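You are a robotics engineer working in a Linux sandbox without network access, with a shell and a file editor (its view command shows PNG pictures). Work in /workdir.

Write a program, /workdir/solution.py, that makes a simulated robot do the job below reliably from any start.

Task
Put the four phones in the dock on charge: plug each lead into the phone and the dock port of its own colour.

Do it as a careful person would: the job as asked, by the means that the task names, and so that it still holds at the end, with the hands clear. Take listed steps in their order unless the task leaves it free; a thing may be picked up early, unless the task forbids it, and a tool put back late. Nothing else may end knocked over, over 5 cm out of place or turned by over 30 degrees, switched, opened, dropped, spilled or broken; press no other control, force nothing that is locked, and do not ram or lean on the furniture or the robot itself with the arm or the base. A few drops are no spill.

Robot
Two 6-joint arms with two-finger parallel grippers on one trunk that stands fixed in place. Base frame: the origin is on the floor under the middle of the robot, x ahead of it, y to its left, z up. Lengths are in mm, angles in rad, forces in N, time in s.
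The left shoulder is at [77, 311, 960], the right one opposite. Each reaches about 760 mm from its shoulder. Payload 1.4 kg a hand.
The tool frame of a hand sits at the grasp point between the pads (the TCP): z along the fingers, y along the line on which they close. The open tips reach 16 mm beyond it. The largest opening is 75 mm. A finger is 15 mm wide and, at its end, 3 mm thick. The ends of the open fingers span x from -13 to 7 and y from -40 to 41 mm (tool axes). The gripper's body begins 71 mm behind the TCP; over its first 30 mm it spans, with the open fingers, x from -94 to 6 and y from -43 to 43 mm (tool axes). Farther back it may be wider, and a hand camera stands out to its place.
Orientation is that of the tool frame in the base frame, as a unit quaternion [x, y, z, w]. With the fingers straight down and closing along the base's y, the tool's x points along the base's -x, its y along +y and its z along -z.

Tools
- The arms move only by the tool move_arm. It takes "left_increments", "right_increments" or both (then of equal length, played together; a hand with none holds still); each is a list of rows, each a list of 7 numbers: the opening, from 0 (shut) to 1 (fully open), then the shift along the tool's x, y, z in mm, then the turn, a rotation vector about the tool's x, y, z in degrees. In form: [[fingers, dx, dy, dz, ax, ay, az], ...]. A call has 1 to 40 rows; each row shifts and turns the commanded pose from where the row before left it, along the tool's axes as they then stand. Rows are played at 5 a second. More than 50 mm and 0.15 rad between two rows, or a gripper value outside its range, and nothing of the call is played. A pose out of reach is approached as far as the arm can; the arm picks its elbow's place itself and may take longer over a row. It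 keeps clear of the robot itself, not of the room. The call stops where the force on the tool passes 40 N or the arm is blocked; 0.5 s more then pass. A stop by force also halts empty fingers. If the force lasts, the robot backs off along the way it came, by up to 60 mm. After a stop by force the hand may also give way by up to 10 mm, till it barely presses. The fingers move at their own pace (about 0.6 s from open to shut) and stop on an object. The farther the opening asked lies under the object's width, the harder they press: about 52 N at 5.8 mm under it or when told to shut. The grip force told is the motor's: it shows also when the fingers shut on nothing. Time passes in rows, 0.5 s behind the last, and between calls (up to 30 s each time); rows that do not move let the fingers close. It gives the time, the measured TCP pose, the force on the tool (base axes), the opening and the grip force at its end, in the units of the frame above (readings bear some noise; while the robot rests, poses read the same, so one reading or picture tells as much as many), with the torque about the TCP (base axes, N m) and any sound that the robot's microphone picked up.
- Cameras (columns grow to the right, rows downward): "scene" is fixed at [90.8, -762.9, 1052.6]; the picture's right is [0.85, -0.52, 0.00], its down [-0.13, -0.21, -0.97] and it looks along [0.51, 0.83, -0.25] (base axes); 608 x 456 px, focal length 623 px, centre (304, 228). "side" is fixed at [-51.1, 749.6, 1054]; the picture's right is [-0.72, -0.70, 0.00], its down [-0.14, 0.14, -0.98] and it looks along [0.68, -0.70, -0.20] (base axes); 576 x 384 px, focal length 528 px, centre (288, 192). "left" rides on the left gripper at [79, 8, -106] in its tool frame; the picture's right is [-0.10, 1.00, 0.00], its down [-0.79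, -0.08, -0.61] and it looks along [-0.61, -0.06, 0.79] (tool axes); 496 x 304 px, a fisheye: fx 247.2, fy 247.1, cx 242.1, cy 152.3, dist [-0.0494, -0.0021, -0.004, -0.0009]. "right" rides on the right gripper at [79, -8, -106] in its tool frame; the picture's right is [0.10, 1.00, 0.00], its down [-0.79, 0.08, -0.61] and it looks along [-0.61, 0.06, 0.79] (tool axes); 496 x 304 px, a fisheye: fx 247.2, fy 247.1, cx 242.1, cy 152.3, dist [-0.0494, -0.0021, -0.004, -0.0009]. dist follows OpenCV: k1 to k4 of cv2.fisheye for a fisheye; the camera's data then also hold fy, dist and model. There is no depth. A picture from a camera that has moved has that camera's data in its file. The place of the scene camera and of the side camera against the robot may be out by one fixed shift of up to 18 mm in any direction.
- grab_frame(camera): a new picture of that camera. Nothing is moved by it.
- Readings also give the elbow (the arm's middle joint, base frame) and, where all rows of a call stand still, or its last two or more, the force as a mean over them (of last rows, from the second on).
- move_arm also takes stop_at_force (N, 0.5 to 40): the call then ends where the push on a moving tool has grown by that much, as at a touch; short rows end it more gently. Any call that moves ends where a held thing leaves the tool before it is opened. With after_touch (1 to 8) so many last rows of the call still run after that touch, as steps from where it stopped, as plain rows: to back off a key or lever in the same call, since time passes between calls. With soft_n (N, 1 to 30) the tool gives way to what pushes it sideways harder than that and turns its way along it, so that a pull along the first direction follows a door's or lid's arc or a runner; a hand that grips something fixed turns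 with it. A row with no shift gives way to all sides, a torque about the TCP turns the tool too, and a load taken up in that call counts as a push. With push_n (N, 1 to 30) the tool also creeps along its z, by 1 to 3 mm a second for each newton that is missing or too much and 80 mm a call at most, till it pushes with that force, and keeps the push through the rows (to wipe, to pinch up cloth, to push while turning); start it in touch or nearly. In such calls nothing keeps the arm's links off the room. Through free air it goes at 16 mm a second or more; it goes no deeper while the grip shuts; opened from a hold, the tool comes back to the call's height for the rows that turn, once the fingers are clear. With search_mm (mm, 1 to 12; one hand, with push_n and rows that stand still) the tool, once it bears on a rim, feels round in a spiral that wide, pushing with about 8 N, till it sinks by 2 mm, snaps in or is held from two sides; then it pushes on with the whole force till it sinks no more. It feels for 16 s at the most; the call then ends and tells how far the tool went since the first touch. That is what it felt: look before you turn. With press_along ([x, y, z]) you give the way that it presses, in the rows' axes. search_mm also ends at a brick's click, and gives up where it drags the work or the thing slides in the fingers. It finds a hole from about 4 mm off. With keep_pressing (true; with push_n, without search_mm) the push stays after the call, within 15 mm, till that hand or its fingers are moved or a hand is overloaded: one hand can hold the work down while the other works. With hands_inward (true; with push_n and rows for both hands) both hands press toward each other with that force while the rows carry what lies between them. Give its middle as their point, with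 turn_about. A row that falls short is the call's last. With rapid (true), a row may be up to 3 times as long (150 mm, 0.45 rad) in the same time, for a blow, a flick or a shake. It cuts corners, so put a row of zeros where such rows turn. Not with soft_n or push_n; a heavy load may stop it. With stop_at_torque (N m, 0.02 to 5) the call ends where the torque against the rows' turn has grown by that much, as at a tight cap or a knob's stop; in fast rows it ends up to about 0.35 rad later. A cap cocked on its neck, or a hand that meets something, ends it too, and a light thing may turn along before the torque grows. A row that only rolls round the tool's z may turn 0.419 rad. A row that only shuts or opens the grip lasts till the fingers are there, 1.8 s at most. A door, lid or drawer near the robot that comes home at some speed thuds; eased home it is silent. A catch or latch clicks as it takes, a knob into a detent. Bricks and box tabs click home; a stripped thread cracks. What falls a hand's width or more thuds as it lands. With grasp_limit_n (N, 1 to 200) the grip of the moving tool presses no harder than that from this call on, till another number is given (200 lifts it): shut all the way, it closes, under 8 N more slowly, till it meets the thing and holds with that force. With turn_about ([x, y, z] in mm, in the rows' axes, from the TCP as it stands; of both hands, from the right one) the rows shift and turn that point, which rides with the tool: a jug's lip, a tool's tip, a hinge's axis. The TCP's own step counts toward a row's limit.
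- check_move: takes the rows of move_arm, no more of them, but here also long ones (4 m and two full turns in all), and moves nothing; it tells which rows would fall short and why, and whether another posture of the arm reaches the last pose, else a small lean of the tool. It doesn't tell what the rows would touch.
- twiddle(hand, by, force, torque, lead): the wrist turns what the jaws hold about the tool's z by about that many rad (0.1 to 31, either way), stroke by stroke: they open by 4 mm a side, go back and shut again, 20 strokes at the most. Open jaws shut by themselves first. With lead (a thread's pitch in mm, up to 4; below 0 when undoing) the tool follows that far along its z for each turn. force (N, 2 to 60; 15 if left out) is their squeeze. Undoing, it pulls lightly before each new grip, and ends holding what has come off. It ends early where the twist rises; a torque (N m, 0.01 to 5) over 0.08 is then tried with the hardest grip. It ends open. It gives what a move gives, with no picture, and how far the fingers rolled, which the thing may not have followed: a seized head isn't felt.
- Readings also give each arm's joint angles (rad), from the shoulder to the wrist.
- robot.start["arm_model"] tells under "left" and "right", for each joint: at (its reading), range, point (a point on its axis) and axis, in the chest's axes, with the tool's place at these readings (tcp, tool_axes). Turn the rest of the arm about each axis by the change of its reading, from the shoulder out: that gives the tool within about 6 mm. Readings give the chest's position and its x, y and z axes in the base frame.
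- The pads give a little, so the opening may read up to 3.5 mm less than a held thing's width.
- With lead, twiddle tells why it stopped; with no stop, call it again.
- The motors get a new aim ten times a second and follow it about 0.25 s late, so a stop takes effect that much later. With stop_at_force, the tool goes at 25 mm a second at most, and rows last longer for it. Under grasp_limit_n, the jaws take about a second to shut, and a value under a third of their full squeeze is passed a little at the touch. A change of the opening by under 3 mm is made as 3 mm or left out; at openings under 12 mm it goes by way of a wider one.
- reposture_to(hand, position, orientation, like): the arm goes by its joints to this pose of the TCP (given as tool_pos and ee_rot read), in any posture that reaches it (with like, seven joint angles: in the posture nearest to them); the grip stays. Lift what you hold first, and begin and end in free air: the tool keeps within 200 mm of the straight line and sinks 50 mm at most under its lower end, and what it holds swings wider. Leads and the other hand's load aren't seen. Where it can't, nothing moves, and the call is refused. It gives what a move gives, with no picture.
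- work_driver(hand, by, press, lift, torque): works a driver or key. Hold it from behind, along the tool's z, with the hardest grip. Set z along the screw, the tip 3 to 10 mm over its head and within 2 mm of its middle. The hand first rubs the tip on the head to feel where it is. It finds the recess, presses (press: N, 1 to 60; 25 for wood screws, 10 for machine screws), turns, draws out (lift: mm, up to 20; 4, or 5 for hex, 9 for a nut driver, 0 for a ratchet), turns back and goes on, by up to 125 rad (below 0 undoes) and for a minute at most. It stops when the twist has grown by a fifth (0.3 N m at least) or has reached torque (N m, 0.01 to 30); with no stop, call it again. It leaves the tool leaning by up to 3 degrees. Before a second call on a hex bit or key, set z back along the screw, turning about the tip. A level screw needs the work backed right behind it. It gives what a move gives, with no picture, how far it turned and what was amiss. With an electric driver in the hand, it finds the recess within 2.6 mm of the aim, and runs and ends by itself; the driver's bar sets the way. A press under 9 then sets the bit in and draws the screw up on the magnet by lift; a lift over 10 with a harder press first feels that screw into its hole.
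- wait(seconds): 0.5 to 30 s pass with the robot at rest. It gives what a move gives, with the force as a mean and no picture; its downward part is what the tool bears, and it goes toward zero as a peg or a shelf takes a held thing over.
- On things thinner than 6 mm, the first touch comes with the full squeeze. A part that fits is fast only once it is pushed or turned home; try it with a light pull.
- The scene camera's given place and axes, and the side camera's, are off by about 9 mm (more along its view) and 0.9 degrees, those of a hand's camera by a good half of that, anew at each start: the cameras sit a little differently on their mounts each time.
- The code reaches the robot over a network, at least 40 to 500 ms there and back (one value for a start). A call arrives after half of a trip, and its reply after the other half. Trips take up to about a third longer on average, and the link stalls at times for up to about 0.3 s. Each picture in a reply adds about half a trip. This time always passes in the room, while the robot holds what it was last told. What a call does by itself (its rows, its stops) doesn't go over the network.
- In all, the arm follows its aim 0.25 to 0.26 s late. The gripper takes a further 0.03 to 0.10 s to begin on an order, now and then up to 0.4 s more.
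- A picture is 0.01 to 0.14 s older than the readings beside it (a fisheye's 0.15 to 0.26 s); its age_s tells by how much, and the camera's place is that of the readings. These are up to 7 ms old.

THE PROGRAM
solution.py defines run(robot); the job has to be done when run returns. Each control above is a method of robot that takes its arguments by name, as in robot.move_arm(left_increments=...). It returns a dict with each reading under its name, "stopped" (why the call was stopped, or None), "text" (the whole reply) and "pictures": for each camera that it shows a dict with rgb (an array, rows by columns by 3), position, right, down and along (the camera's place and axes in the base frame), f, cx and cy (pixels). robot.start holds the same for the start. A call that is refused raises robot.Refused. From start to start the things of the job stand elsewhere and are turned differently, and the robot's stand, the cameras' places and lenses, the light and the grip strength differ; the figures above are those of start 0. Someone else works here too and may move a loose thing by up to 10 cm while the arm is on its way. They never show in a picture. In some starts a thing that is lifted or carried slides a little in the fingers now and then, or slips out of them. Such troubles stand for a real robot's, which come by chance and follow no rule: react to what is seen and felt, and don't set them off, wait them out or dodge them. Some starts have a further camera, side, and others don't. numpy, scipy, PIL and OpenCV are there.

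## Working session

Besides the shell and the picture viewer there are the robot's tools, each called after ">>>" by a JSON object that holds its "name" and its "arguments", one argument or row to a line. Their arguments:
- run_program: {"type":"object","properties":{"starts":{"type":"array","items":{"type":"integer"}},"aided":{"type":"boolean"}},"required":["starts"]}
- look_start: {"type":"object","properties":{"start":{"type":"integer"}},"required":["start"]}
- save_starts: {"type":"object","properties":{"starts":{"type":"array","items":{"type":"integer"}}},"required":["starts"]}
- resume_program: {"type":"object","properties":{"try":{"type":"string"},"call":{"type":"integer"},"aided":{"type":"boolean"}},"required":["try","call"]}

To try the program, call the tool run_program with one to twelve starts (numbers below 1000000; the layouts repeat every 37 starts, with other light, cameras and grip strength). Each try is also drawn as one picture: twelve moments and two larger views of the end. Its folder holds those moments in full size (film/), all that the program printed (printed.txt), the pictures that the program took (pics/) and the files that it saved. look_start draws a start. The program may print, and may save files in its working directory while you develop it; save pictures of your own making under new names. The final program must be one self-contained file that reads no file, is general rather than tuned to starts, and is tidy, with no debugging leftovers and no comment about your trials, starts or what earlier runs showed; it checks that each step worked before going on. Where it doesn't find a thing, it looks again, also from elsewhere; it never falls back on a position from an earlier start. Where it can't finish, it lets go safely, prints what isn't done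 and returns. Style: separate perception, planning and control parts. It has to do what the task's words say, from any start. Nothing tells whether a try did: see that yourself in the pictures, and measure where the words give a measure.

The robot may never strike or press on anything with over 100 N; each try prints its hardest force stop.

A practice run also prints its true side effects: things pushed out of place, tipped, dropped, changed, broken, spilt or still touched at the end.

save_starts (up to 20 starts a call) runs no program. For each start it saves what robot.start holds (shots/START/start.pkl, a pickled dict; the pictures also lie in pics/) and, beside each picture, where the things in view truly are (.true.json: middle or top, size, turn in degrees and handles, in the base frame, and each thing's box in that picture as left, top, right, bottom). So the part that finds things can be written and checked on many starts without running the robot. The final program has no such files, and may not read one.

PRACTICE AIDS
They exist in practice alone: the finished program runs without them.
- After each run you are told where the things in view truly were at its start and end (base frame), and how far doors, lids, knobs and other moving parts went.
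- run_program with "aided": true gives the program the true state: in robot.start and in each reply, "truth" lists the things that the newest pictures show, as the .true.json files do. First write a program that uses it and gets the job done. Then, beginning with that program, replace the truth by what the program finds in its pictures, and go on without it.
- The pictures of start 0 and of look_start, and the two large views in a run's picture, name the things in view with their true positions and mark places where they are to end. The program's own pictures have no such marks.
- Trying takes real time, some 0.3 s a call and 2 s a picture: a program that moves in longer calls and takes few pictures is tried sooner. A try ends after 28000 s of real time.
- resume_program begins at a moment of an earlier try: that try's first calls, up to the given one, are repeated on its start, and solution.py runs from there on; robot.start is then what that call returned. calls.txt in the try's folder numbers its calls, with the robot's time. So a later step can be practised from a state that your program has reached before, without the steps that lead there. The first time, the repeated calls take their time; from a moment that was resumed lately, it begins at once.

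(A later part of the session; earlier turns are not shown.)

View /workdir/v/m9.png

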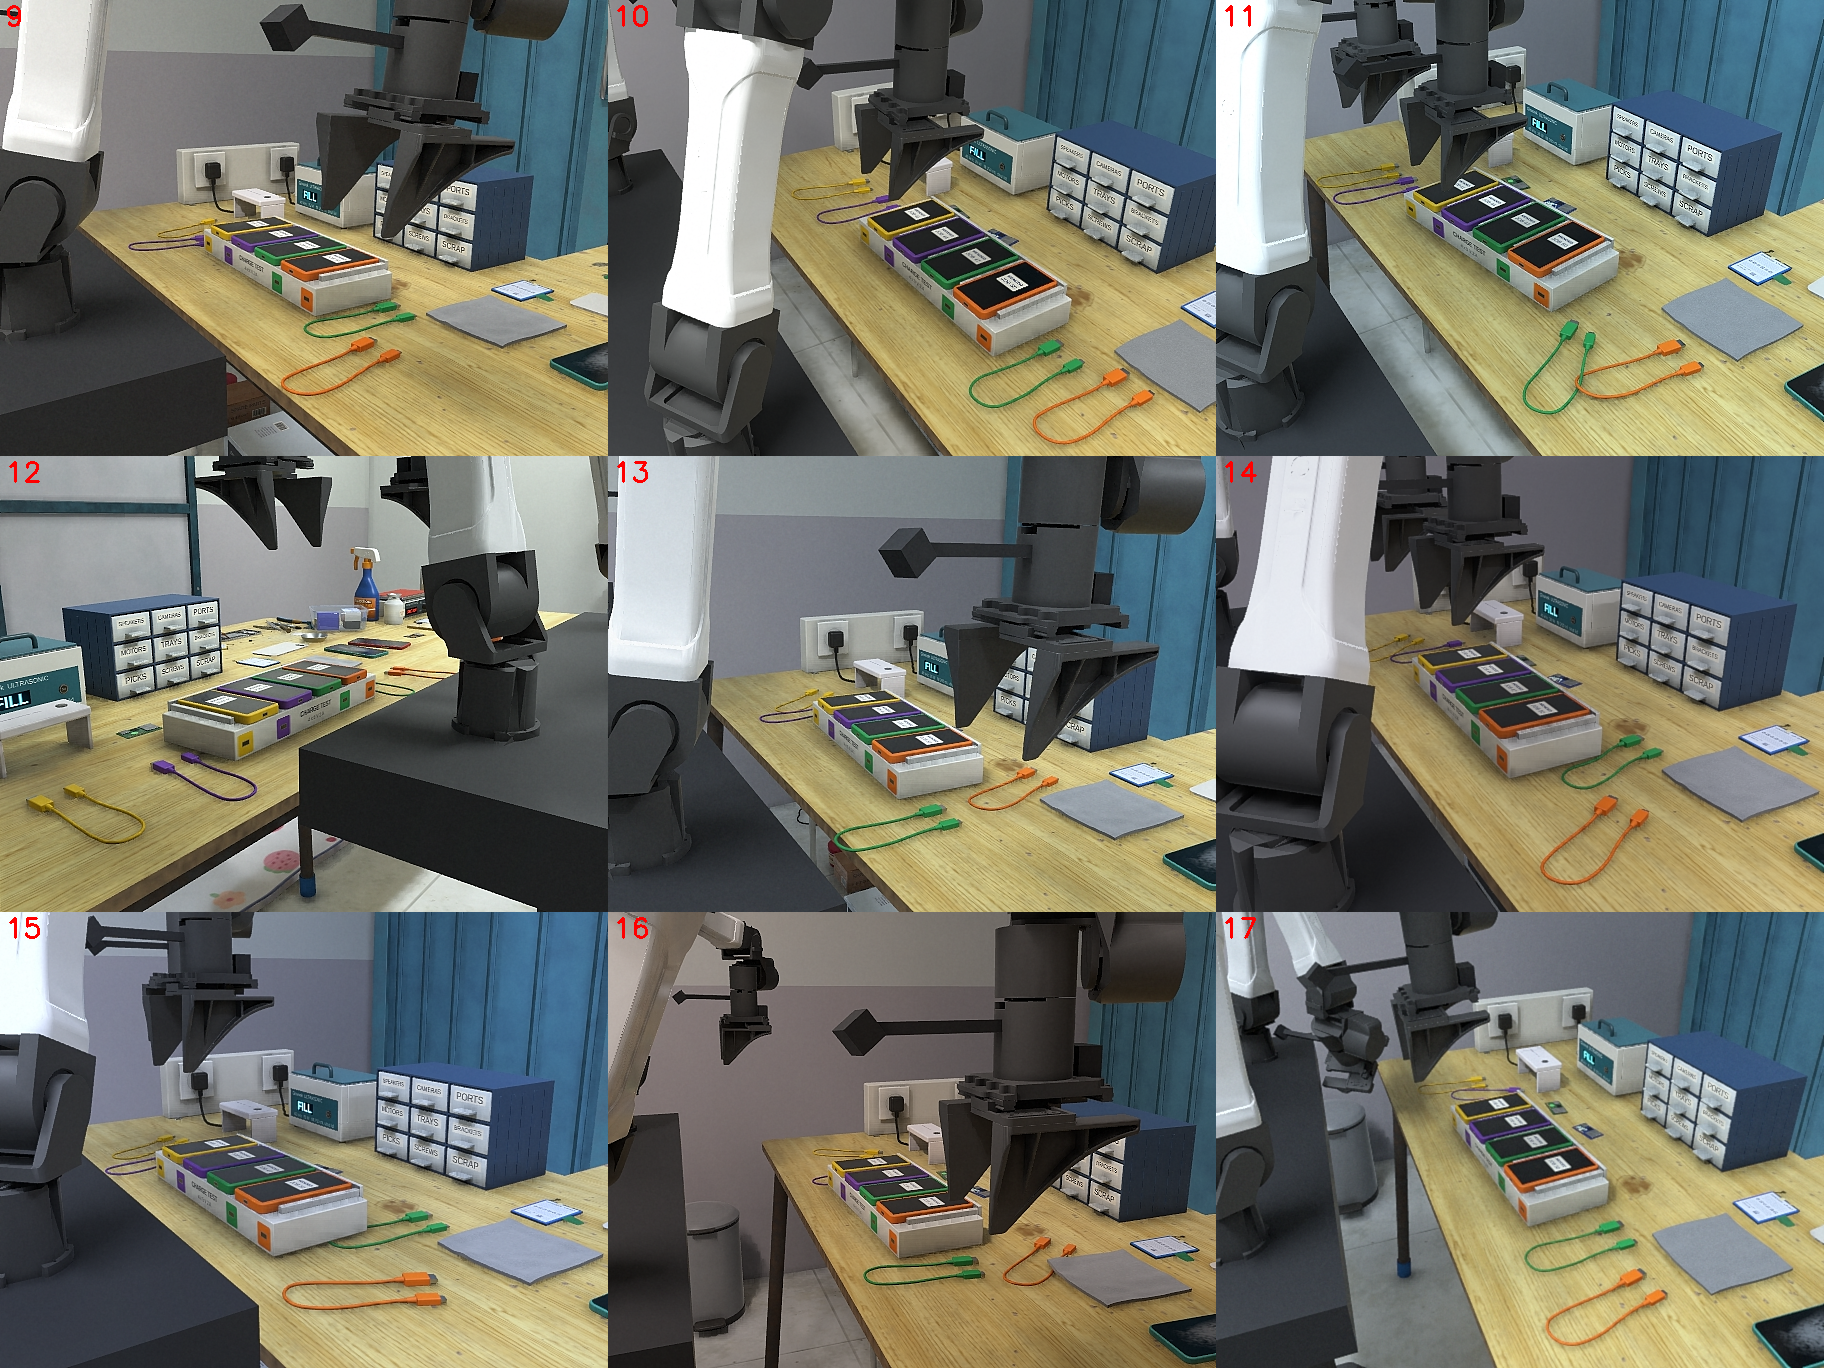

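```bash
cd /workdir; cat > dev/crop.py <<'E'
import sys,cv2
f,x0,y0,x1,y1,k,o=sys.argv[1],*map(int,sys.argv[2:7]),sys.argv[7]
im=cv2.imread(f)[y0:y1,x0:x1]
cv2.imwrite(o,cv2.resize(im,None,fx=k,fy=k,interpolation=cv2.INTER_CUBIC))
E
python3 dev/crop.py shots/5/pics/000_scene.png 140 90 480 410 3 v/a.png; python3 -c "
import pickle
s=pickle.load(open('shots/17/start.pkl','rb')); print(s['text'])"; cat shots/17/pics/000_scene.json; cat shots/28/pics/000_scene.true.json | head -c 600
```

```text
clock: 0.0
left_tool_pos: [245.3, 265.4, 821.9]
left_ee_rot: [0.346, 0.882, 0.319, 0.037]
left_force: [-0.3, 3.1, 1.4]
left_ft_torque: [0.0, -0.09, -0.03]
left_gripper_width: 75.0
left_grasp_force: 0.1
left_joint angles: [0.724, 0.244, 0.0, 2.459, 0.616, 2.203, 0.035]
left_elbow: [123.0, 244.1, 1216.0]
right_tool_pos: [290.3, -164.1, 982.5]
right_ee_rot: [-0.001, 1.0, 0.001, -0.001]
right_force: [-0.5, 0.5, 0.9]
right_ft_torque: [-0.01, 0.0, 0.0]
right_gripper_width: 75.0
right_grasp_force: 0.0
right_joint angles: [0.459, 0.129, 0.0, 1.677, 1.335, 1.567, 0.456]
right_elbow: [108.9, -276.0, 1221.9]
chest position: [-0.1, 0.0, 960.0]
chest axes: [[1.0, 0.0, 0.0], [0.0, 1.0, 0.0], [0.0, 0.0, 1.0]]
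{"position": [183.1, -818.0, 1238.6], "right": [0.94, -0.3413, 0.0], "down": [-0.1661, -0.4574, -0.8736], "along": [0.2981, 0.8212, -0.4866], "f": 542.2, "cx": 304.0, "cy": 228.0, "age_s": 0.1}{"time_s": 0.0, "things": [{"name": "yellow lead", "centre": [320.0, 437.0, 723.0], "corners": [[272.0, 428.0, 722.0], [383.0, 406.0, 726.0], [387.0, 449.0, 724.0], [276.0, 465.0, 722.0]], "top_z": 726.0, "box": [433, 236, 457, 278]}, {"name": "wide yellow plug", "centre": [408.0, 446.0, 724.0], "size": [16.0, 9.0, 45.0], "yaw": -98.0, "tilt": 90, "foot_top_z": [720.0, 729.0], "box": [452, 278, 460, 296]}, {"name": "slim yellow plug", "centre": [402.0, 404.0, 725.0], "size": [13.0, 8.0, 40.0], "yaw": -98.0, "tilt": 87, "foot_top_z": [720.0, 730.0], "box": [434, 277, 440, 293]}, {"name": "purpl
```

View /workdir/v/a.png

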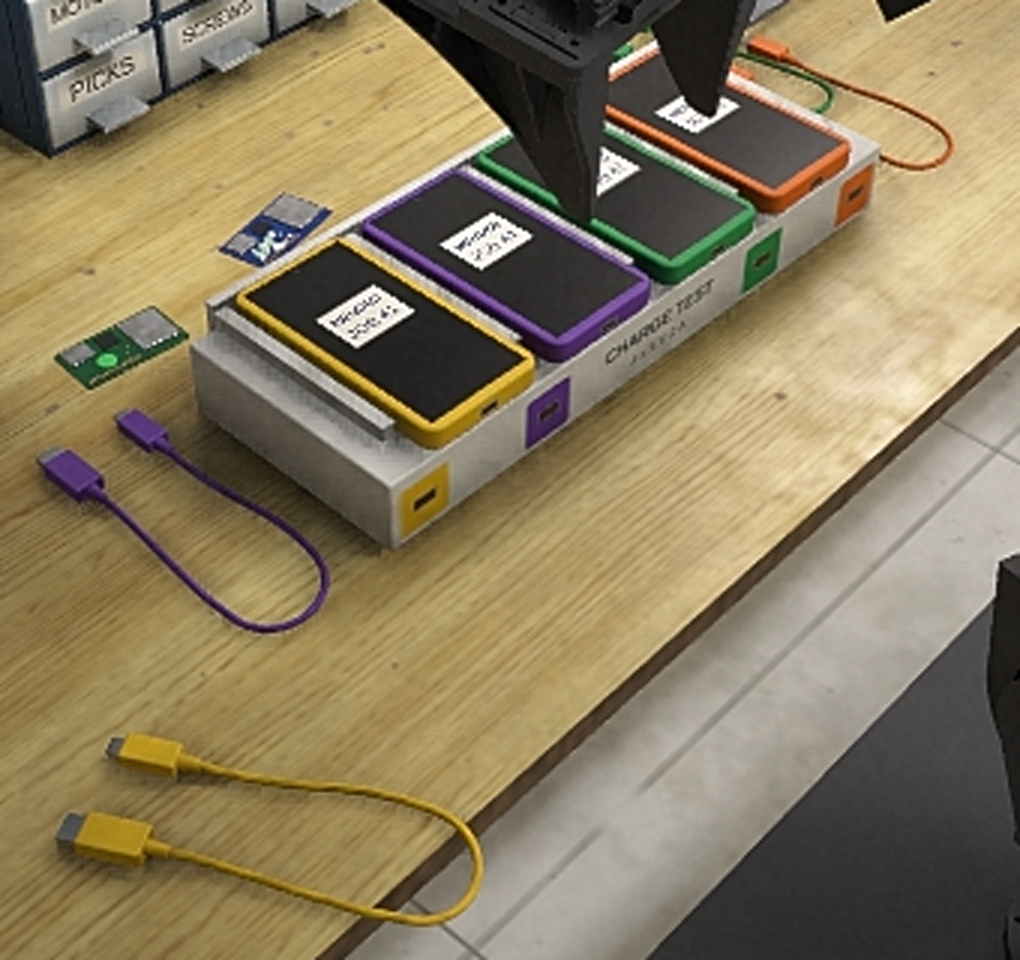

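```bash
cd /workdir; cat > solution.py <<'E'
import numpy as np, pickle, os, sys, time
from scipy.spatial.transform import Rotation as Rot
LOG=[]
def pose(r,h): return np.array(r[h+'_tool_pos'],float), Rot.from_quat(r[h+'_ee_rot']).as_matrix()
def ori(yaw,tilt):
    R0=np.diag([-1.,1,-1])
    return Rot.from_euler('z',yaw,degrees=True).as_matrix()@Rot.from_euler('y',-tilt,degrees=True).as_matrix()@R0
def rows(p0,R0,p1,R1,g,step=30,astep=0.12):
    rv=Rot.from_matrix(R0.T@R1).as_rotvec()
    n=int(max(1,np.ceil(np.linalg.norm(p1-p0)/step),np.ceil(np.linalg.norm(rv)/astep)))
    out=[];R=R0
    for i in range(n):
        out.append([g,*(R.T@(p1-p0)/n),*np.degrees(rv/n)])
        R=R@Rot.from_rotvec(rv/n).as_matrix()
    return [[float(x) for x in r] for r in out]
def run(robot):
    print(os.getcwd(), os.listdir('.'), os.path.exists('/workdir/dev'), sys.version, [a for a in dir(robot) if not a.startswith('__')])
    r=robot.start
    T={t['name']:t for t in r['truth']} if isinstance(r['truth'],list) else r['truth']
    print(list(T))
    cmd={h:pose(r,h) for h in ('left','right')}
    def go(h,p,R,g=1.0,extra=0,**k):
        rr=rows(*cmd[h],np.array(p,float),R,g)+[[g,0,0,0,0,0,0]]*extra
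        t=time.time()
        r=robot.move_arm(**{h+'_increments':rr},**k)
        cmd[h]=(np.array(p,float),R)
        pm,Rm=pose(r,h)
        print(h,len(rr),'clock',r['clock'],'err',np.round(pm-p,1),np.round(Rot.from_matrix(Rm@R.T).as_rotvec(degrees=True),2),'F',r[h+'_force'],'q',r[h+'_joint angles'],r['stopped'],list(r['pictures']),round(time.time()-t,1))
        LOG.append(r)
        return r
    def pic(c):
        r=robot.grab_frame(camera=c); LOG.append(r); return r
    d=T['charging dock']; c=np.array(d['centre']); yaw=d['yaw']+90
    Rd=Rot.from_euler('z',yaw,degrees=True).as_matrix()
    def D(x,y,z): return np.array([c[0],c[1],0])+Rd@np.array([x-72,y,z])
    r=go('left',[380,300,900],ori(0,0)); print(r['text']); print(list(r))
    r=pic('left'); print(r['text']); print(list(r))
    w=np.array(T['wide purple plug']['centre'])
    go('left',w+[0,0,80],ori(0,0)); pic('left')
    go('left',w+[0,0,35],ori(0,0)); pic('left')
    go('left',w+[0,0,35],ori(0,25),g=0.3); pic('left')
    go('left',w+[0,0,120],ori(0,25),g=0.3)
    go('left',D(-80,120,840),ori(yaw,25),g=1); pic('left')
    go('left',D(-60,165,760),ori(yaw,25),g=0.25); pic('left'); pic('scene'); pic('side')
    go('left',D(-40,165,750),ori(yaw,25),g=0.22); pic('left')
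    go('left',D(-40,123,775),ori(yaw,25),g=0.22); pic('left')
    go('left',D(-40,123,775),ori(yaw,45),g=0.22); pic('left'); pic('scene'); pic('side')
    go('left',D(-40,41,775),ori(yaw,45),g=1); pic('left')
    go('left',D(-40,41,775),ori(yaw,10),g=0.22); pic('left')
    p=D(-40,41,775)
    for k in range(6):
        p=p+[0,1,0]; go('left',p,ori(yaw,10),g=0.22)
    for k in range(6):
        p=p-[0,1,0]; go('left',p,ori(yaw,10),g=0.22)
    for k in range(6):
        p=p+[0,0,1]; go('left',p,ori(yaw,10),g=0.22)
    for k in range(4):
        go('left',p,ori(yaw,10),g=0.22)
    print(robot.check_move(left_increments=[[1,0,0,-50,0,0,0],[1,300,0,0,0,0,0]]))
    pickle.dump(LOG,open('log.pkl','wb'))
E
```

```text
(no output)
```

>>> {"name": "run_program", "arguments": {
  "starts": [4],
  "aided": true
}}

```text
start 4: the program ran to its end; ended at 50 s after 50 calls; force stops 0; side effects: none; picture: runs/003_start4/film.png
truly, at the start (base frame, mm): yellow lead middle [379.0, 282.0, 722.0]; wide yellow plug middle [443.0, 343.0, 724.0], turned -60.0 degrees; slim yellow plug middle [464.0, 306.0, 724.0], turned -60.0 degrees; purple lead middle [459.0, 269.0, 725.0]; wide purple plug middle [543.0, 299.0, 724.0], turned -87.0 degrees; slim purple plug middle [545.0, 257.0, 724.0], turned -87.0 degrees; green lead middle [395.0, -234.0, 722.0]; wide green plug middle [479.0, -209.0, 724.0], turned -87.0 degrees; slim green plug middle [482.0, -251.0, 724.0], turned -87.0 degrees; orange lead middle [334.0, -331.0, 722.0]; wide orange plug middle [414.0, -293.0, 724.0], turned -79.0 degrees; slim orange plug middle [422.0, -334.0, 724.0], turned -79.0 degrees; orange phone middle [437.0, -104.0, 771.0], turned -99.0 degrees; green phone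 middle [450.0, -23.0, 771.0], turned -99.0 degrees; charging dock middle [459.0, 17.0, 748.0], turned -99.0 degrees; purple phone middle [462.0, 58.0, 771.0], turned -99.0 degrees
truly, at the end (base frame, mm): yellow lead middle [379.0, 282.0, 722.0]; wide yellow plug middle [443.0, 343.0, 724.0], turned -60.0 degrees; slim yellow plug middle [464.0, 306.0, 724.0], turned -60.0 degrees; purple lead middle [459.0, 269.0, 725.0]; wide purple plug middle [543.0, 299.0, 724.0], turned -87.0 degrees; slim purple plug middle [545.0, 257.0, 724.0], turned -87.0 degrees; green lead middle [395.0, -234.0, 722.0]; wide green plug middle [479.0, -209.0, 724.0], turned -87.0 degrees; slim green plug middle [482.0, -251.0, 724.0], turned -87.0 degrees; orange lead middle [334.0, -331.0, 722.0]; wide orange plug middle [414.0, -293.0, 724.0], turned -79.0 degrees; slim orange plug middle [422.0, -334.0, 724.0], turned -79.0 degrees; purple phone middle [462.0, 58.0, 771.0], turned -99.0 degrees; charging dock middle [459.0, 17.0, 748.0], turned -99.0 degrees; yellow phone middle [474.0, 139.0, 771.0], turned -99.0 degrees; green phone middle [450.0, -23.0, 771.0], turned -99.0 degrees
truly, parts that move: curing lamp key slides from 0 (shut) to 2 (open) mm: -0 at the start, -0 to -0 on the way, -0 at the end
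ere)", 'truth': [{'name': 'yellow lead', 'centre': [379.0, 282.0, 722.0], 'corners': [[327.0, 276.0, 722.0], [347.0, 245.0, 722.0], [448.0, 297.0, 724.0], [425.0, 332.0, 724.0]], 'top_z': 724.0}, {'name': 'wide yellow plug', 'centre': [443.0, 343.0, 724.0], 'size': [16.0, 9.0, 45.0], 'yaw': -60.0, 'tilt': 90, 'foot_top_z': [720.0, 729.0]}, {'name': 'slim yellow plug', 'centre': [464.0, 306.0, 724.0], 'size': [13.0, 8.0, 40.0], 'yaw': -60.0, 'tilt': 90, 'foot_top_z': [720.0, 728.0]}, {'name': 'purple lead', 'centre': [459.0, 269.0, 725.0], 'corners': [[412.0, 283.0, 730.0], [418.0, 243.0, 723.0], [526.0, 256.0, 724.0], [521.0, 298.0, 724.0]], 'top_z': 732.0}, {'name': 'wide purple plug', 'centre': [543.0, 299.0, 724.0], 'size': [16.0, 9.0, 45.0], 'yaw': -87.0, 'tilt': 90, 'foot_top_z': [720.0, 729.0]}, {'name': 'slim purple plug', 'centre': [545.0, 257.0, 724.0], 'size': [13.0, 8.0, 40.0], 'yaw': -87.0, 'tilt': 90, 'foot_top_z': [720.0, 728.0]}, {'name': 'green lead', 'centre': [395.0, -234.0, 722.0], 'corners': [[347.0, -217.0, 722.0], [349.0, -254.0, 722.0], [463.0, -252.0, 724.0], [458.0, -210.0, 724.0]], 'top_z': 724.0}, {'name': 'wide green plug', 'centre': [479.0, -209.0, 724.0], 'size': [16.0, 9.0, 45.0], 'yaw': -87.0, 'tilt': 90, 'foot_top_z': [720.0, 729.0]}, {'name': 'slim green plug', 'centre': [482.0, -251.0, 724.0], 'size': [13.0, 8.0, 40.0], 'yaw': -87.0, 'tilt': 90, 'foot_top_z': [720.0, 728.0]}, {'name': 'orange lead', 'centre': [334.0, -331.0, 722.0], 'corners': [[283.0, -320.0, 722.0], [292.0, -356.0, 722.0], [404.0, -338.0, 724.0], [393.0, -297.0, 724.0]], 'top_z': 724.0}, {'name': 'wide orange plug', 'centre': [414.0, -293.0, 724.0], 'size': [16.0, 9.0, 45.0], 'yaw': -79.0, 'tilt': 90, 'foot_top_z': [720.0, 729.0]}, {'name': 'slim orange plug', 'centre':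 [422.0, -334.0, 724.0], 'size': [13.0, 8.0, 40.0], 'yaw': -79.0, 'tilt': 90, 'foot_top_z': [720.0, 728.0]}, {'name': 'purple phone', 'centre': [462.0, 58.0, 771.0], 'size': [72.0, 138.0, 14.0], 'yaw': -99.0, 'tilt': 0, 'foot_top_z': [764.0, 778.0]}, {'name': 'charging dock', 'centre': [459.0, 17.0, 748.0], 'size': [370.0, 144.0, 57.0], 'yaw': -99.0, 'tilt': 0, 'foot_top_z': [720.0, 777.0]}, {'name': 'yellow phone', 'centre': [474.0, 139.0, 771.0], 'size': [72.0, 138.0, 14.0], 'yaw': -99.0, 'tilt': 0, 'foot_top_z': [764.0, 778.0]}, {'name': 'green phone', 'centre': [450.0, -23.0, 771.0], 'size': [72.0, 138.0, 14.0], 'yaw': -99.0, 'tilt': 0, 'foot_top_z': [764.0, 778.0]}], 'pictures': {}}
```

```bash
cd /workdir; ls runs/003_start4 runs/003_start4/pics | head -40; cut -c1-330 runs/003_start4/printed.txt; head -5 runs/003_start4/calls.txt | cut -c1-300
```

```text
runs/003_start4:
calls.txt
film
film.png
log.pkl
pics
printed.txt
solution.py

runs/003_start4/pics:
000_left.json
000_left.png
000_right.json
000_right.png
000_scene.json
000_scene.png
000_side.json
000_side.png
002_left.json
002_left.png
005_left.json
005_left.png
007_left.json
007_left.png
009_left.json
009_left.png
013_left.json
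013_left.png
015_left.json
015_left.png
016_scene.json
016_scene.png
017_side.json
017_side.png
019_left.json
019_left.png
021_left.json
021_left.png
024_left.json
024_left.png
/workdir/runs/003_start4 ['.link', 'solution.py', 'printed.txt', 'pics'] True 3.13.15 (main, Aug  5 2026, 12:25:43) [GCC 15.3.0] ['Refused', '_answer', '_n', 'start']
['yellow lead', 'wide yellow plug', 'slim yellow plug', 'purple lead', 'wide purple plug', 'slim purple plug', 'green lead', 'wide green plug', 'slim green plug', 'orange lead', 'wide orange plug', 'slim orange plug', 'orange phone', 'green phone', 'charging dock', 'purple phone']
left 8 clock 2.3 err [-0.1 -2.6 -1.4] [ 0.23 -0.11 -0.11] F [-4.7, 1.1, -0.7] q [0.009, 0.387, 0.0, 1.686, 1.066, 1.574, 0.007] None [] 0.5
clock: 2.3
left_tool_pos: [379.9, 297.4, 898.6]
left_ee_rot: [0.001, 1.0, 0.002, 0.001]
left_force: [-4.7, 1.1, -0.7]
left_ft_torque: [-0.04, 0.01, -0.02]
left_gripper_width: 74.9
left_grasp_force: 0.1
left_joint angles: [0.009, 0.387, 0.0, 1.686, 1.066, 1.574, 0.007]
left_elbow: [180.1, 298.8, 1204.1]
right_tool_pos: [316.2, -109.3, 954.5]
right_ee_rot: [-0.001, 1.0, 0.001, 0.002]
right_force: [-0.6, 0.4, 0.0]
right_ft_torque: [-0.01, 0.0, 0.01]
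right_gripper_width: 74.9
right_grasp_force: 0.2
right_joint angles: [0.565, 0.319, 0.0, 1.553, 1.264, 1.571, 0.564]
right_elbow: [147.1, -245.1, 1211.0]
left joints allow a turn about the tool's z of: [2.094, -2.094]
chest position: [-0.0, -0.0, 960.0]
chest axes: [[1.0, 0.0, 0.0], [0.0, 1.0, 0.0], [0.0, 0.0, 1.0]]
['stopped', 'text', 'clock', 'left_tool_pos', 'left_ee_rot', 'left_force', 'left_ft_torque', 'left_gripper_width', 'left_grasp_force', 'left_joint angles', 'left_elbow', 'right_tool_pos', 'right_ee_rot', 'right_force', 'right_ft_torque', 'right_gripper_width', 'right_grasp_force', 'right_joint angles', 'right_elbow', "left joint
taken
['stopped', 'text', 'taken', 'truth', 'pictures']
left 7 clock 5.1 err [ 1.1 -0.5  0.3] [ 0.11 -0.23 -0.23] F [-8.5, -0.3, 0.9] q [0.003, 1.318, 0.0, 0.421, 1.4, 1.573, 0.0] None [] 0.5
left 2 clock 6.8 err [ 0.2 -0.7 -0.2] [ 0.11 -0.23 -0.23] F [-10.2, 1.0, 1.4] q [0.003, 1.319, 0.0, 0.597, 1.222, 1.573, 0.0] None [] 0.3
left 4 clock 8.9 err [ 0.5 -0.1 -2.4] [ 0.16  0.04 -0.2 ] F [-0.2, 0.0, 1.6] q [0.003, 0.833, 0.0, 1.587, 0.288, 1.574, 0.0] None [] 0.4
left 3 clock 10.6 err [ 0.1  2.6 -1.9] [0.34 0.04 0.07] F [-1.8, -1.6, -1.8] q [-0.002, 0.675, 0.0, 1.491, 0.541, 1.574, -0.002] None [] 0.3
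left 9 clock 13.2 err [ 1.1 -0.3  1.5] [-0.07  0.09 -0.19] F [3.2, -1.3, -0.9] q [0.518, 0.072, 0.0, 2.351, 0.309, 1.719, 0.328] None [] 0.6
left 4 clock 15.3 err [ 1.  -0.1  2.1] [ 0.08 -0.15  0.09] F [0.1, -1.1, 2.7] q [0.346, 0.347, 0.0, 2.443, -0.084, 1.653, 0.169] None [] 0.4
left 1 clock 18.0 err [-0.9 -0.2  1.8] [ 0.16 -0.27  0.23] F [-1.7, 0.3, 0.8] q [0.335, 0.433, 0.0, 2.372, -0.096, 1.651, 0.164] None [] 0.3
left 2 clock 19.5 err [-2.  -0.5  0.9] [ 0.02 -0.15 -0.16] F [-0.4, 0.3, -2.8] q [0.471, 0.374, 0.0, 2.309, 0.038, 1.703, 0.283] None [] 0.3
left 3 clock 21.3 err [0.2 0.6 1.4] [ 0.03  0.05 -0.06] F [0.7, 0.4, 1.5] q [0.529, 0.326, 0.0, 2.635, -0.569, 1.831, 0.269] None [] 0.3
left 3 clock 23.9 err [-4.3  0.2 -0.7] [ 0.21 -0.11 -0.23] F [-1.8, 2.0, 0.8] q [0.801, 0.415, 0.0, 2.463, -0.414, 2.011, 0.482] None [] 0.3
left 6 clock 26.5 err [-0.4  0.7 -0.6] [-0.04 -0.24  0.02] F [-5.1, 3.3, 1.3] q [0.634, 0.618, 0.0, 1.862, 0.504, 1.653, 0.471] None [] 0.5
left 1 clock 27.8 err [ 0.5  0.3 -1. ] [ 0.07 -0.25  0.03] F [-1.7, 1.1, 0.9] q [0.632, 0.62, 0.0, 1.861, 0.504, 1.653, 0.468] None [] 0.2
left 1 clock 28.8 err [-0.4  1.5 -1.4] [ 0.22 -0.03 -0.08] F [2.2, -1.7, -0.7] q [0.628, 0.618, 0.0, 1.866, 0.504, 1.653, 0.464] None [] 0.3
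left 1 clock 29.8 err [-1.2  1.7 -1.2] [ 0.33 -0.04 -0.07] F [-1.7, 0.6, 0.4] q [0.628, 0.614, 0.0, 1.871, 0.503, 1.653, 0.464] None [] 0.2
left 1 clock 30.8 err [-0.4  1.5 -0.7] [ 0.33 -0.04 -0.07] F [1.4, -1.2, -0.9] q [0.625, 0.613, 0.0, 1.871, 0.504, 1.653, 0.461] None [] 0.2
left 1 clock 31.8 err [-0.5  0.7 -1.1] [ 0.32 -0.04  0.05] F [1.2, -1.9, -0.9] q [0.625, 0.613, 0.0, 1.873, 0.503, 1.653, 0.461] None [] 0.2
left 1 clock 32.8 err [-0.6  1.1 -1.6] [0.33 0.07 0.04] F [0.8, -0.7, 1.5] q [0.621, 0.613, 0.0, 1.876, 0.499, 1.653, 0.457] None [] 0.2
left 1 clock 33.8 err [-0.4  2.1 -1.3] [ 0.32 -0.04  0.05] F [0.5, 0.6, -1.0] q [0.621, 0.613, 0.0, 1.876, 0.499, 1.653, 0.457] None [] 0.3
left 1 clock 34.8 err [-0.6  2.4 -1. ] [ 0.33 -0.04 -0.07] F [0.8, -0.5, -0.7] q [0.623, 0.611, 0.0, 1.876, 0.499, 1.653, 0.459] None [] 0.2
left 1 clock 35.8 err [ 0.4  2.2 -0.2] [ 0.21 -0.26 -0.19] F [-0.8, 1.2, 0.6] q [0.625, 0.613, 0.0, 1.869, 0.503, 1.653, 0.459] None [] 0.2
left 1 clock 36.8 err [0.7 1.5 0.2] [ 0.09 -0.25 -0.2 ] F [-2.2, 1.3, 0.7] q [0.627, 0.613, 0.0, 1.866, 0.504, 1.653, 0.459] None [] 0.2
left 1 clock 37.8 err [0.2 1.8 0.4] [ 0.1  -0.37 -0.31] F [0.3, -0.8, 0.2] q [0.63, 0.613, 0.0, 1.866, 0.504, 1.653, 0.463] None [] 0.2
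left 1 clock 38.8 err [0.7 1.8 0.9] [ 0.1  -0.25 -0.31] F [-1.2, 1.9, 0.9] q [0.632, 0.614, 0.0, 1.861, 0.508, 1.653, 0.463] None [] 0.2
left 1 clock 39.9 err [0.8 1.2 0.6] [ 0.1  -0.25 -0.31] F [-2.0, 2.0, -0.6] q [0.632, 0.614, 0.0, 1.857, 0.511, 1.653, 0.463] None [] 0.3
left 1 clock 40.9 err [0.5 1.2 0.1] [ 0.23 -0.15 -0.31] F [-0.6, 1.0, -0.6] q [0.632, 0.613, 0.0, 1.855, 0.515, 1.653, 0.463] None [] 0.2
left 1 clock 42.0 err [ 0.7  2.  -0.3] [ 0.1  -0.25 -0.31] F [2.6, -1.5, -1.0] q [0.63, 0.611, 0.0, 1.857, 0.515, 1.653, 0.463] None [] 0.2
left 1 clock 43.0 err [ 0.2  1.8 -1.3] [ 0.23 -0.15 -0.31] F [0.2, 0.0, -1.5] q [0.632, 0.611, 0.0, 1.857, 0.518, 1.653, 0.464] None [] 0.2
left 1 clock 44.1 err [ 0.7  1.3 -1.3] [ 0.23 -0.15 -0.31] F [0.6, 0.0, -0.2] q [0.632, 0.611, 0.0, 1.852, 0.524, 1.653, 0.464] None [] 0.2
left 1 clock 45.1 err [ 0.4  0.9 -0.6] [ 0.23 -0.15 -0.31] F [2.4, -1.9, -1.2] q [0.632, 0.607, 0.0, 1.852, 0.527, 1.653, 0.464] None [] 0.3
left 1 clock 46.1 err [ 0.4  0.9 -0.7] [ 0.23 -0.15 -0.31] F [1.5, -0.8, -0.7] q [0.632, 0.607, 0.0, 1.852, 0.527, 1.653, 0.464] None [] 0.2
left 1 clock 47.1 err [ 0.4  0.9 -0.7] [ 0.23 -0.15 -0.31] F [2.2, -0.8, -0.6] q [0.634, 0.607, 0.0, 1.852, 0.527, 1.653, 0.464] None [] 0.2
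left 1 clock 48.2 err [ 0.4  0.9 -0.7] [ 0.23 -0.15 -0.31] F [1.2, -1.6, -0.8] q [0.634, 0.607, 0.0, 1.852, 0.527, 1.653, 0.464] None [] 0.2
left 1 clock 49.1 err [ 0.3  0.9 -0.6] [ 0.23 -0.15 -0.31] F [1.2, -0.6, -1.3] q [0.634, 0.607, 0.0, 1.852, 0.527, 1.653, 0.464] None [] 0.2
{'stopped': None, 'text': "left hand would fall short: row 2 (row 2: the arm would meet the robot's body; short by 135.0 mm and 0.0 rad; no clear posture reaches the last pose from here)", 'left hand would fall short': "row 2 (row 2: the arm would meet the robot's body; short by 135.0 mm and 0.0 rad; no clear posture reaches the
1 2.3 s move_arm
2 2.6 s grab_frame
3 5.1 s move_arm
4 5.5 s grab_frame
5 6.8 s move_arm
```

```bash
cd /workdir; cat > dev/sheet.py <<'E'
import sys,cv2,glob,numpy as np,os
# sheet.py out cols scale files...
out,cols,k=sys.argv[1],int(sys.argv[2]),float(sys.argv[3])
ims=[]
for f in sys.argv[4:]:
    im=cv2.imread(f)
    if os.environ.get('CROP'):
        x0,y0,x1,y1=map(int,os.environ['CROP'].split(',')); im=im[y0:y1,x0:x1]
    im=cv2.resize(im,None,fx=k,fy=k,interpolation=cv2.INTER_CUBIC if k>1 else cv2.INTER_AREA)
    cv2.putText(im,os.path.basename(f)[:-4],(3,14),0,0.5,(0,0,255),1)
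    ims.append(im)
H=max(i.shape[0] for i in ims);W=max(i.shape[1] for i in ims)
ims=[cv2.copyMakeBorder(i,0,H-i.shape[0],0,W-i.shape[1],0) for i in ims]
while len(ims)%cols: ims.append(ims[0]*0)
cv2.imwrite(out,np.vstack([np.hstack(ims[i:i+cols]) for i in range(0,len(ims),cols)]))
E
python3 dev/sheet.py v/a.png 3 1.25 $(ls runs/003_start4/pics/*left.png | tail -n +2); ls runs/003_start4/pics/*.png
```

```text
runs/003_start4/pics/000_left.png
runs/003_start4/pics/000_right.png
runs/003_start4/pics/000_scene.png
runs/003_start4/pics/000_side.png
runs/003_start4/pics/002_left.png
runs/003_start4/pics/005_left.png
runs/003_start4/pics/007_left.png
runs/003_start4/pics/009_left.png
runs/003_start4/pics/013_left.png
runs/003_start4/pics/015_left.png
runs/003_start4/pics/016_scene.png
runs/003_start4/pics/017_side.png
runs/003_start4/pics/019_left.png
runs/003_start4/pics/021_left.png
runs/003_start4/pics/024_left.png
runs/003_start4/pics/025_scene.png
runs/003_start4/pics/026_side.png
runs/003_start4/pics/028_left.png
runs/003_start4/pics/030_left.png
```

View /workdir/v/a.png

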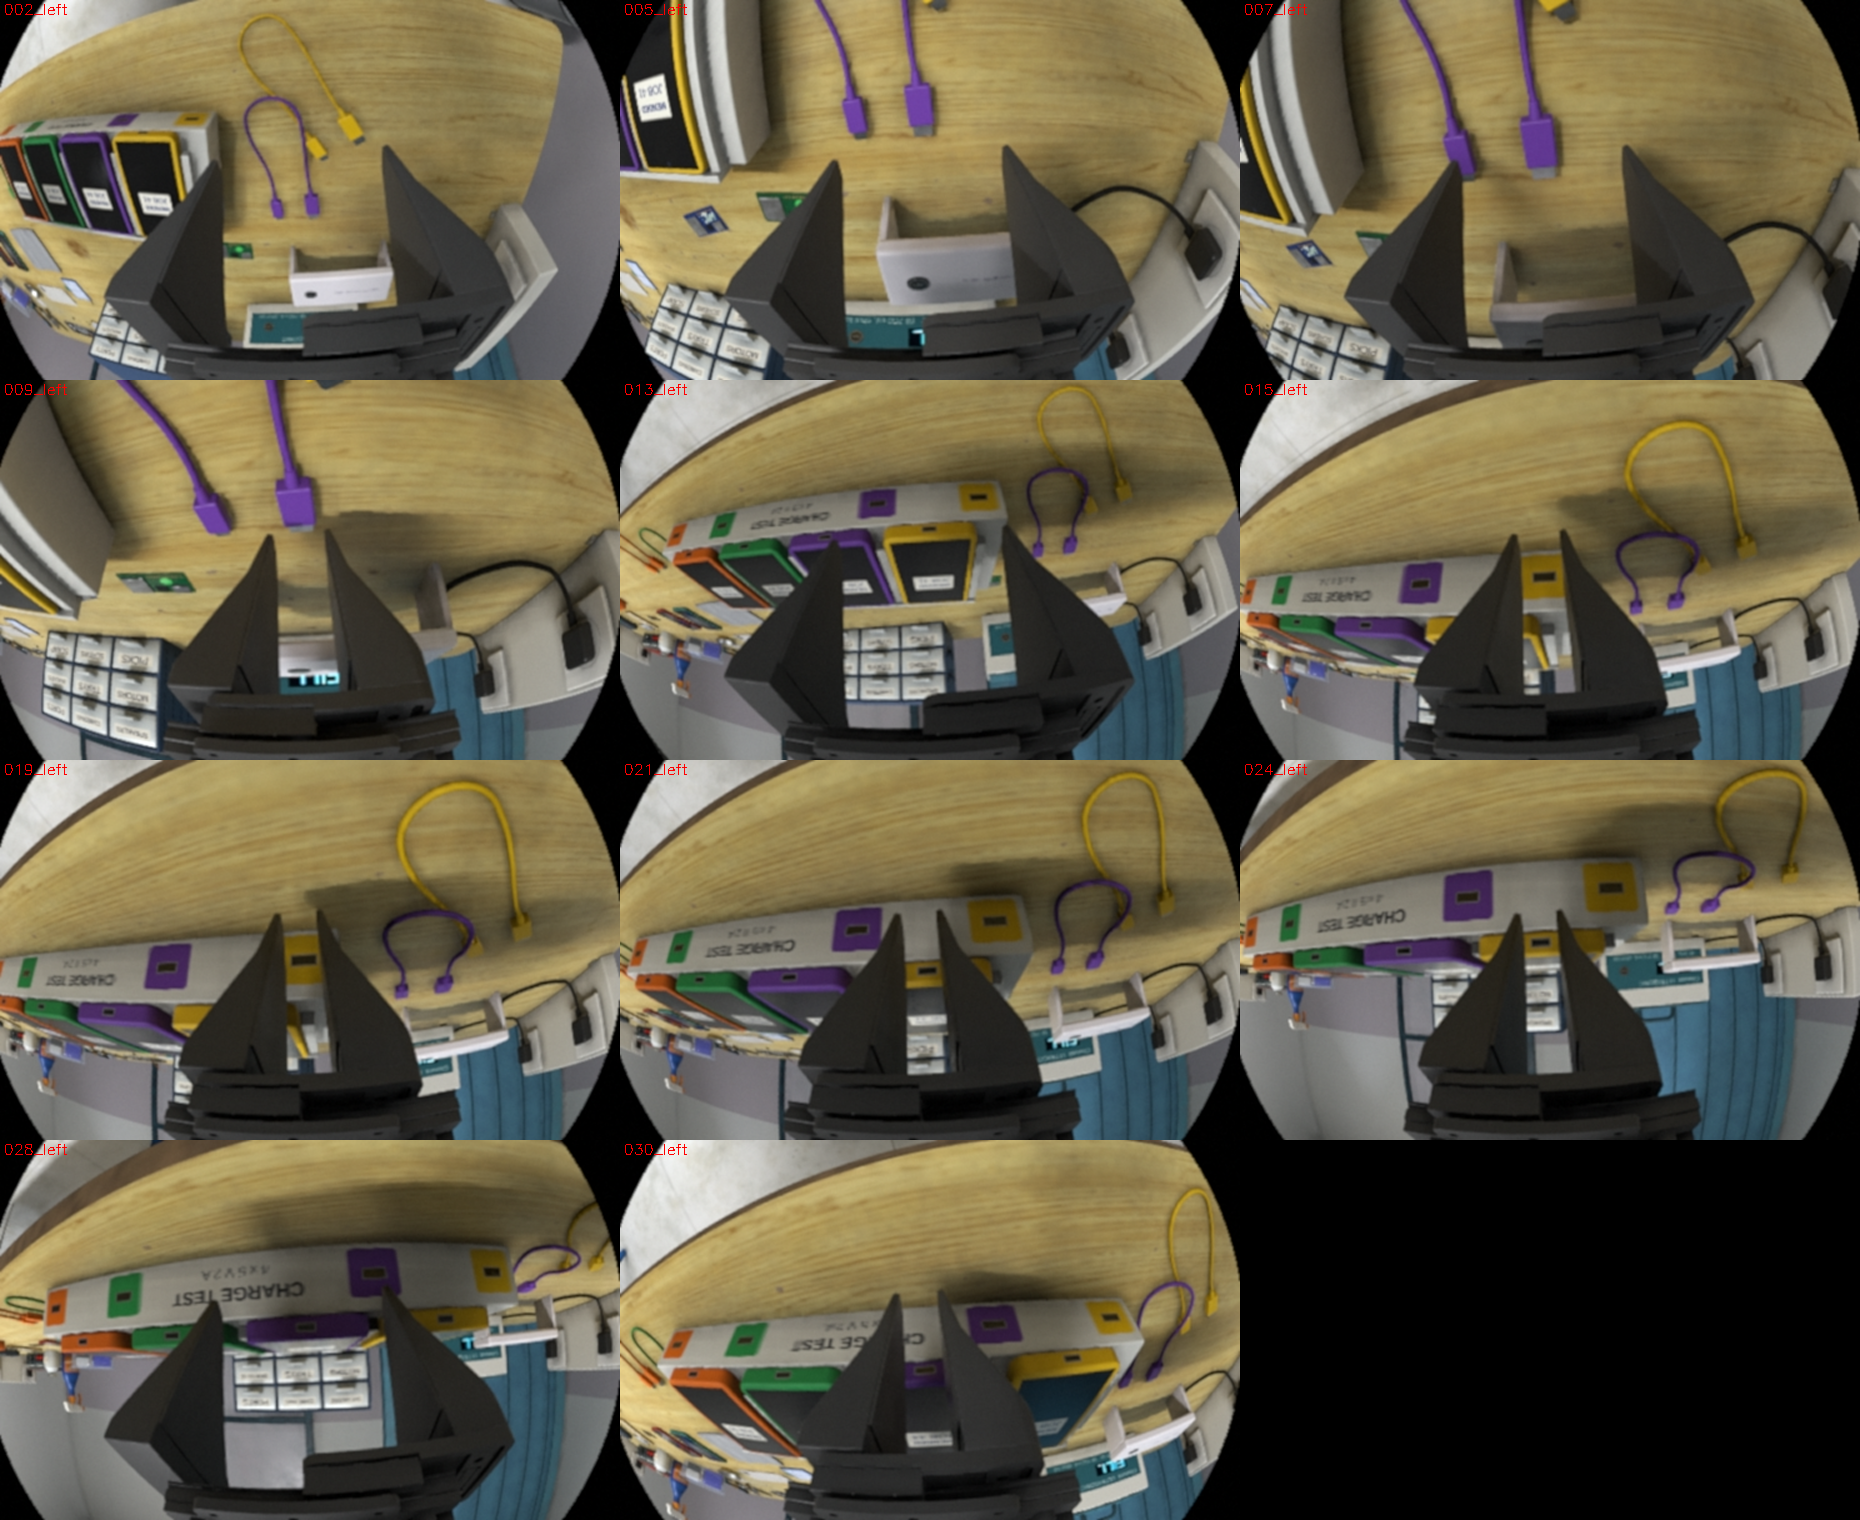

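```bash
cd /workdir; P=runs/003_start4/pics; python3 dev/sheet.py v/a.png 2 1.2 $P/016_scene.png $P/025_scene.png;  python3 dev/crop.py $P/028_left.png 150 70 440 180 5 v/b.png;  python3 dev/crop.py $P/007_left.png 150 60 330 160 5 v/c.png; python3 - <<'E'
import cv2,numpy as np
a=cv2.imread('/workdir/v/a.png');b=cv2.imread('/workdir/v/b.png');c=cv2.imread('/workdir/v/c.png')
W=a.shape[1]
cv2.imwrite('/workdir/v/a.png',np.vstack([cv2.copyMakeBorder(x,0,0,0,W-x.shape[1],0) for x in (a,b,c)]))
E
```

```text
(no output)
```

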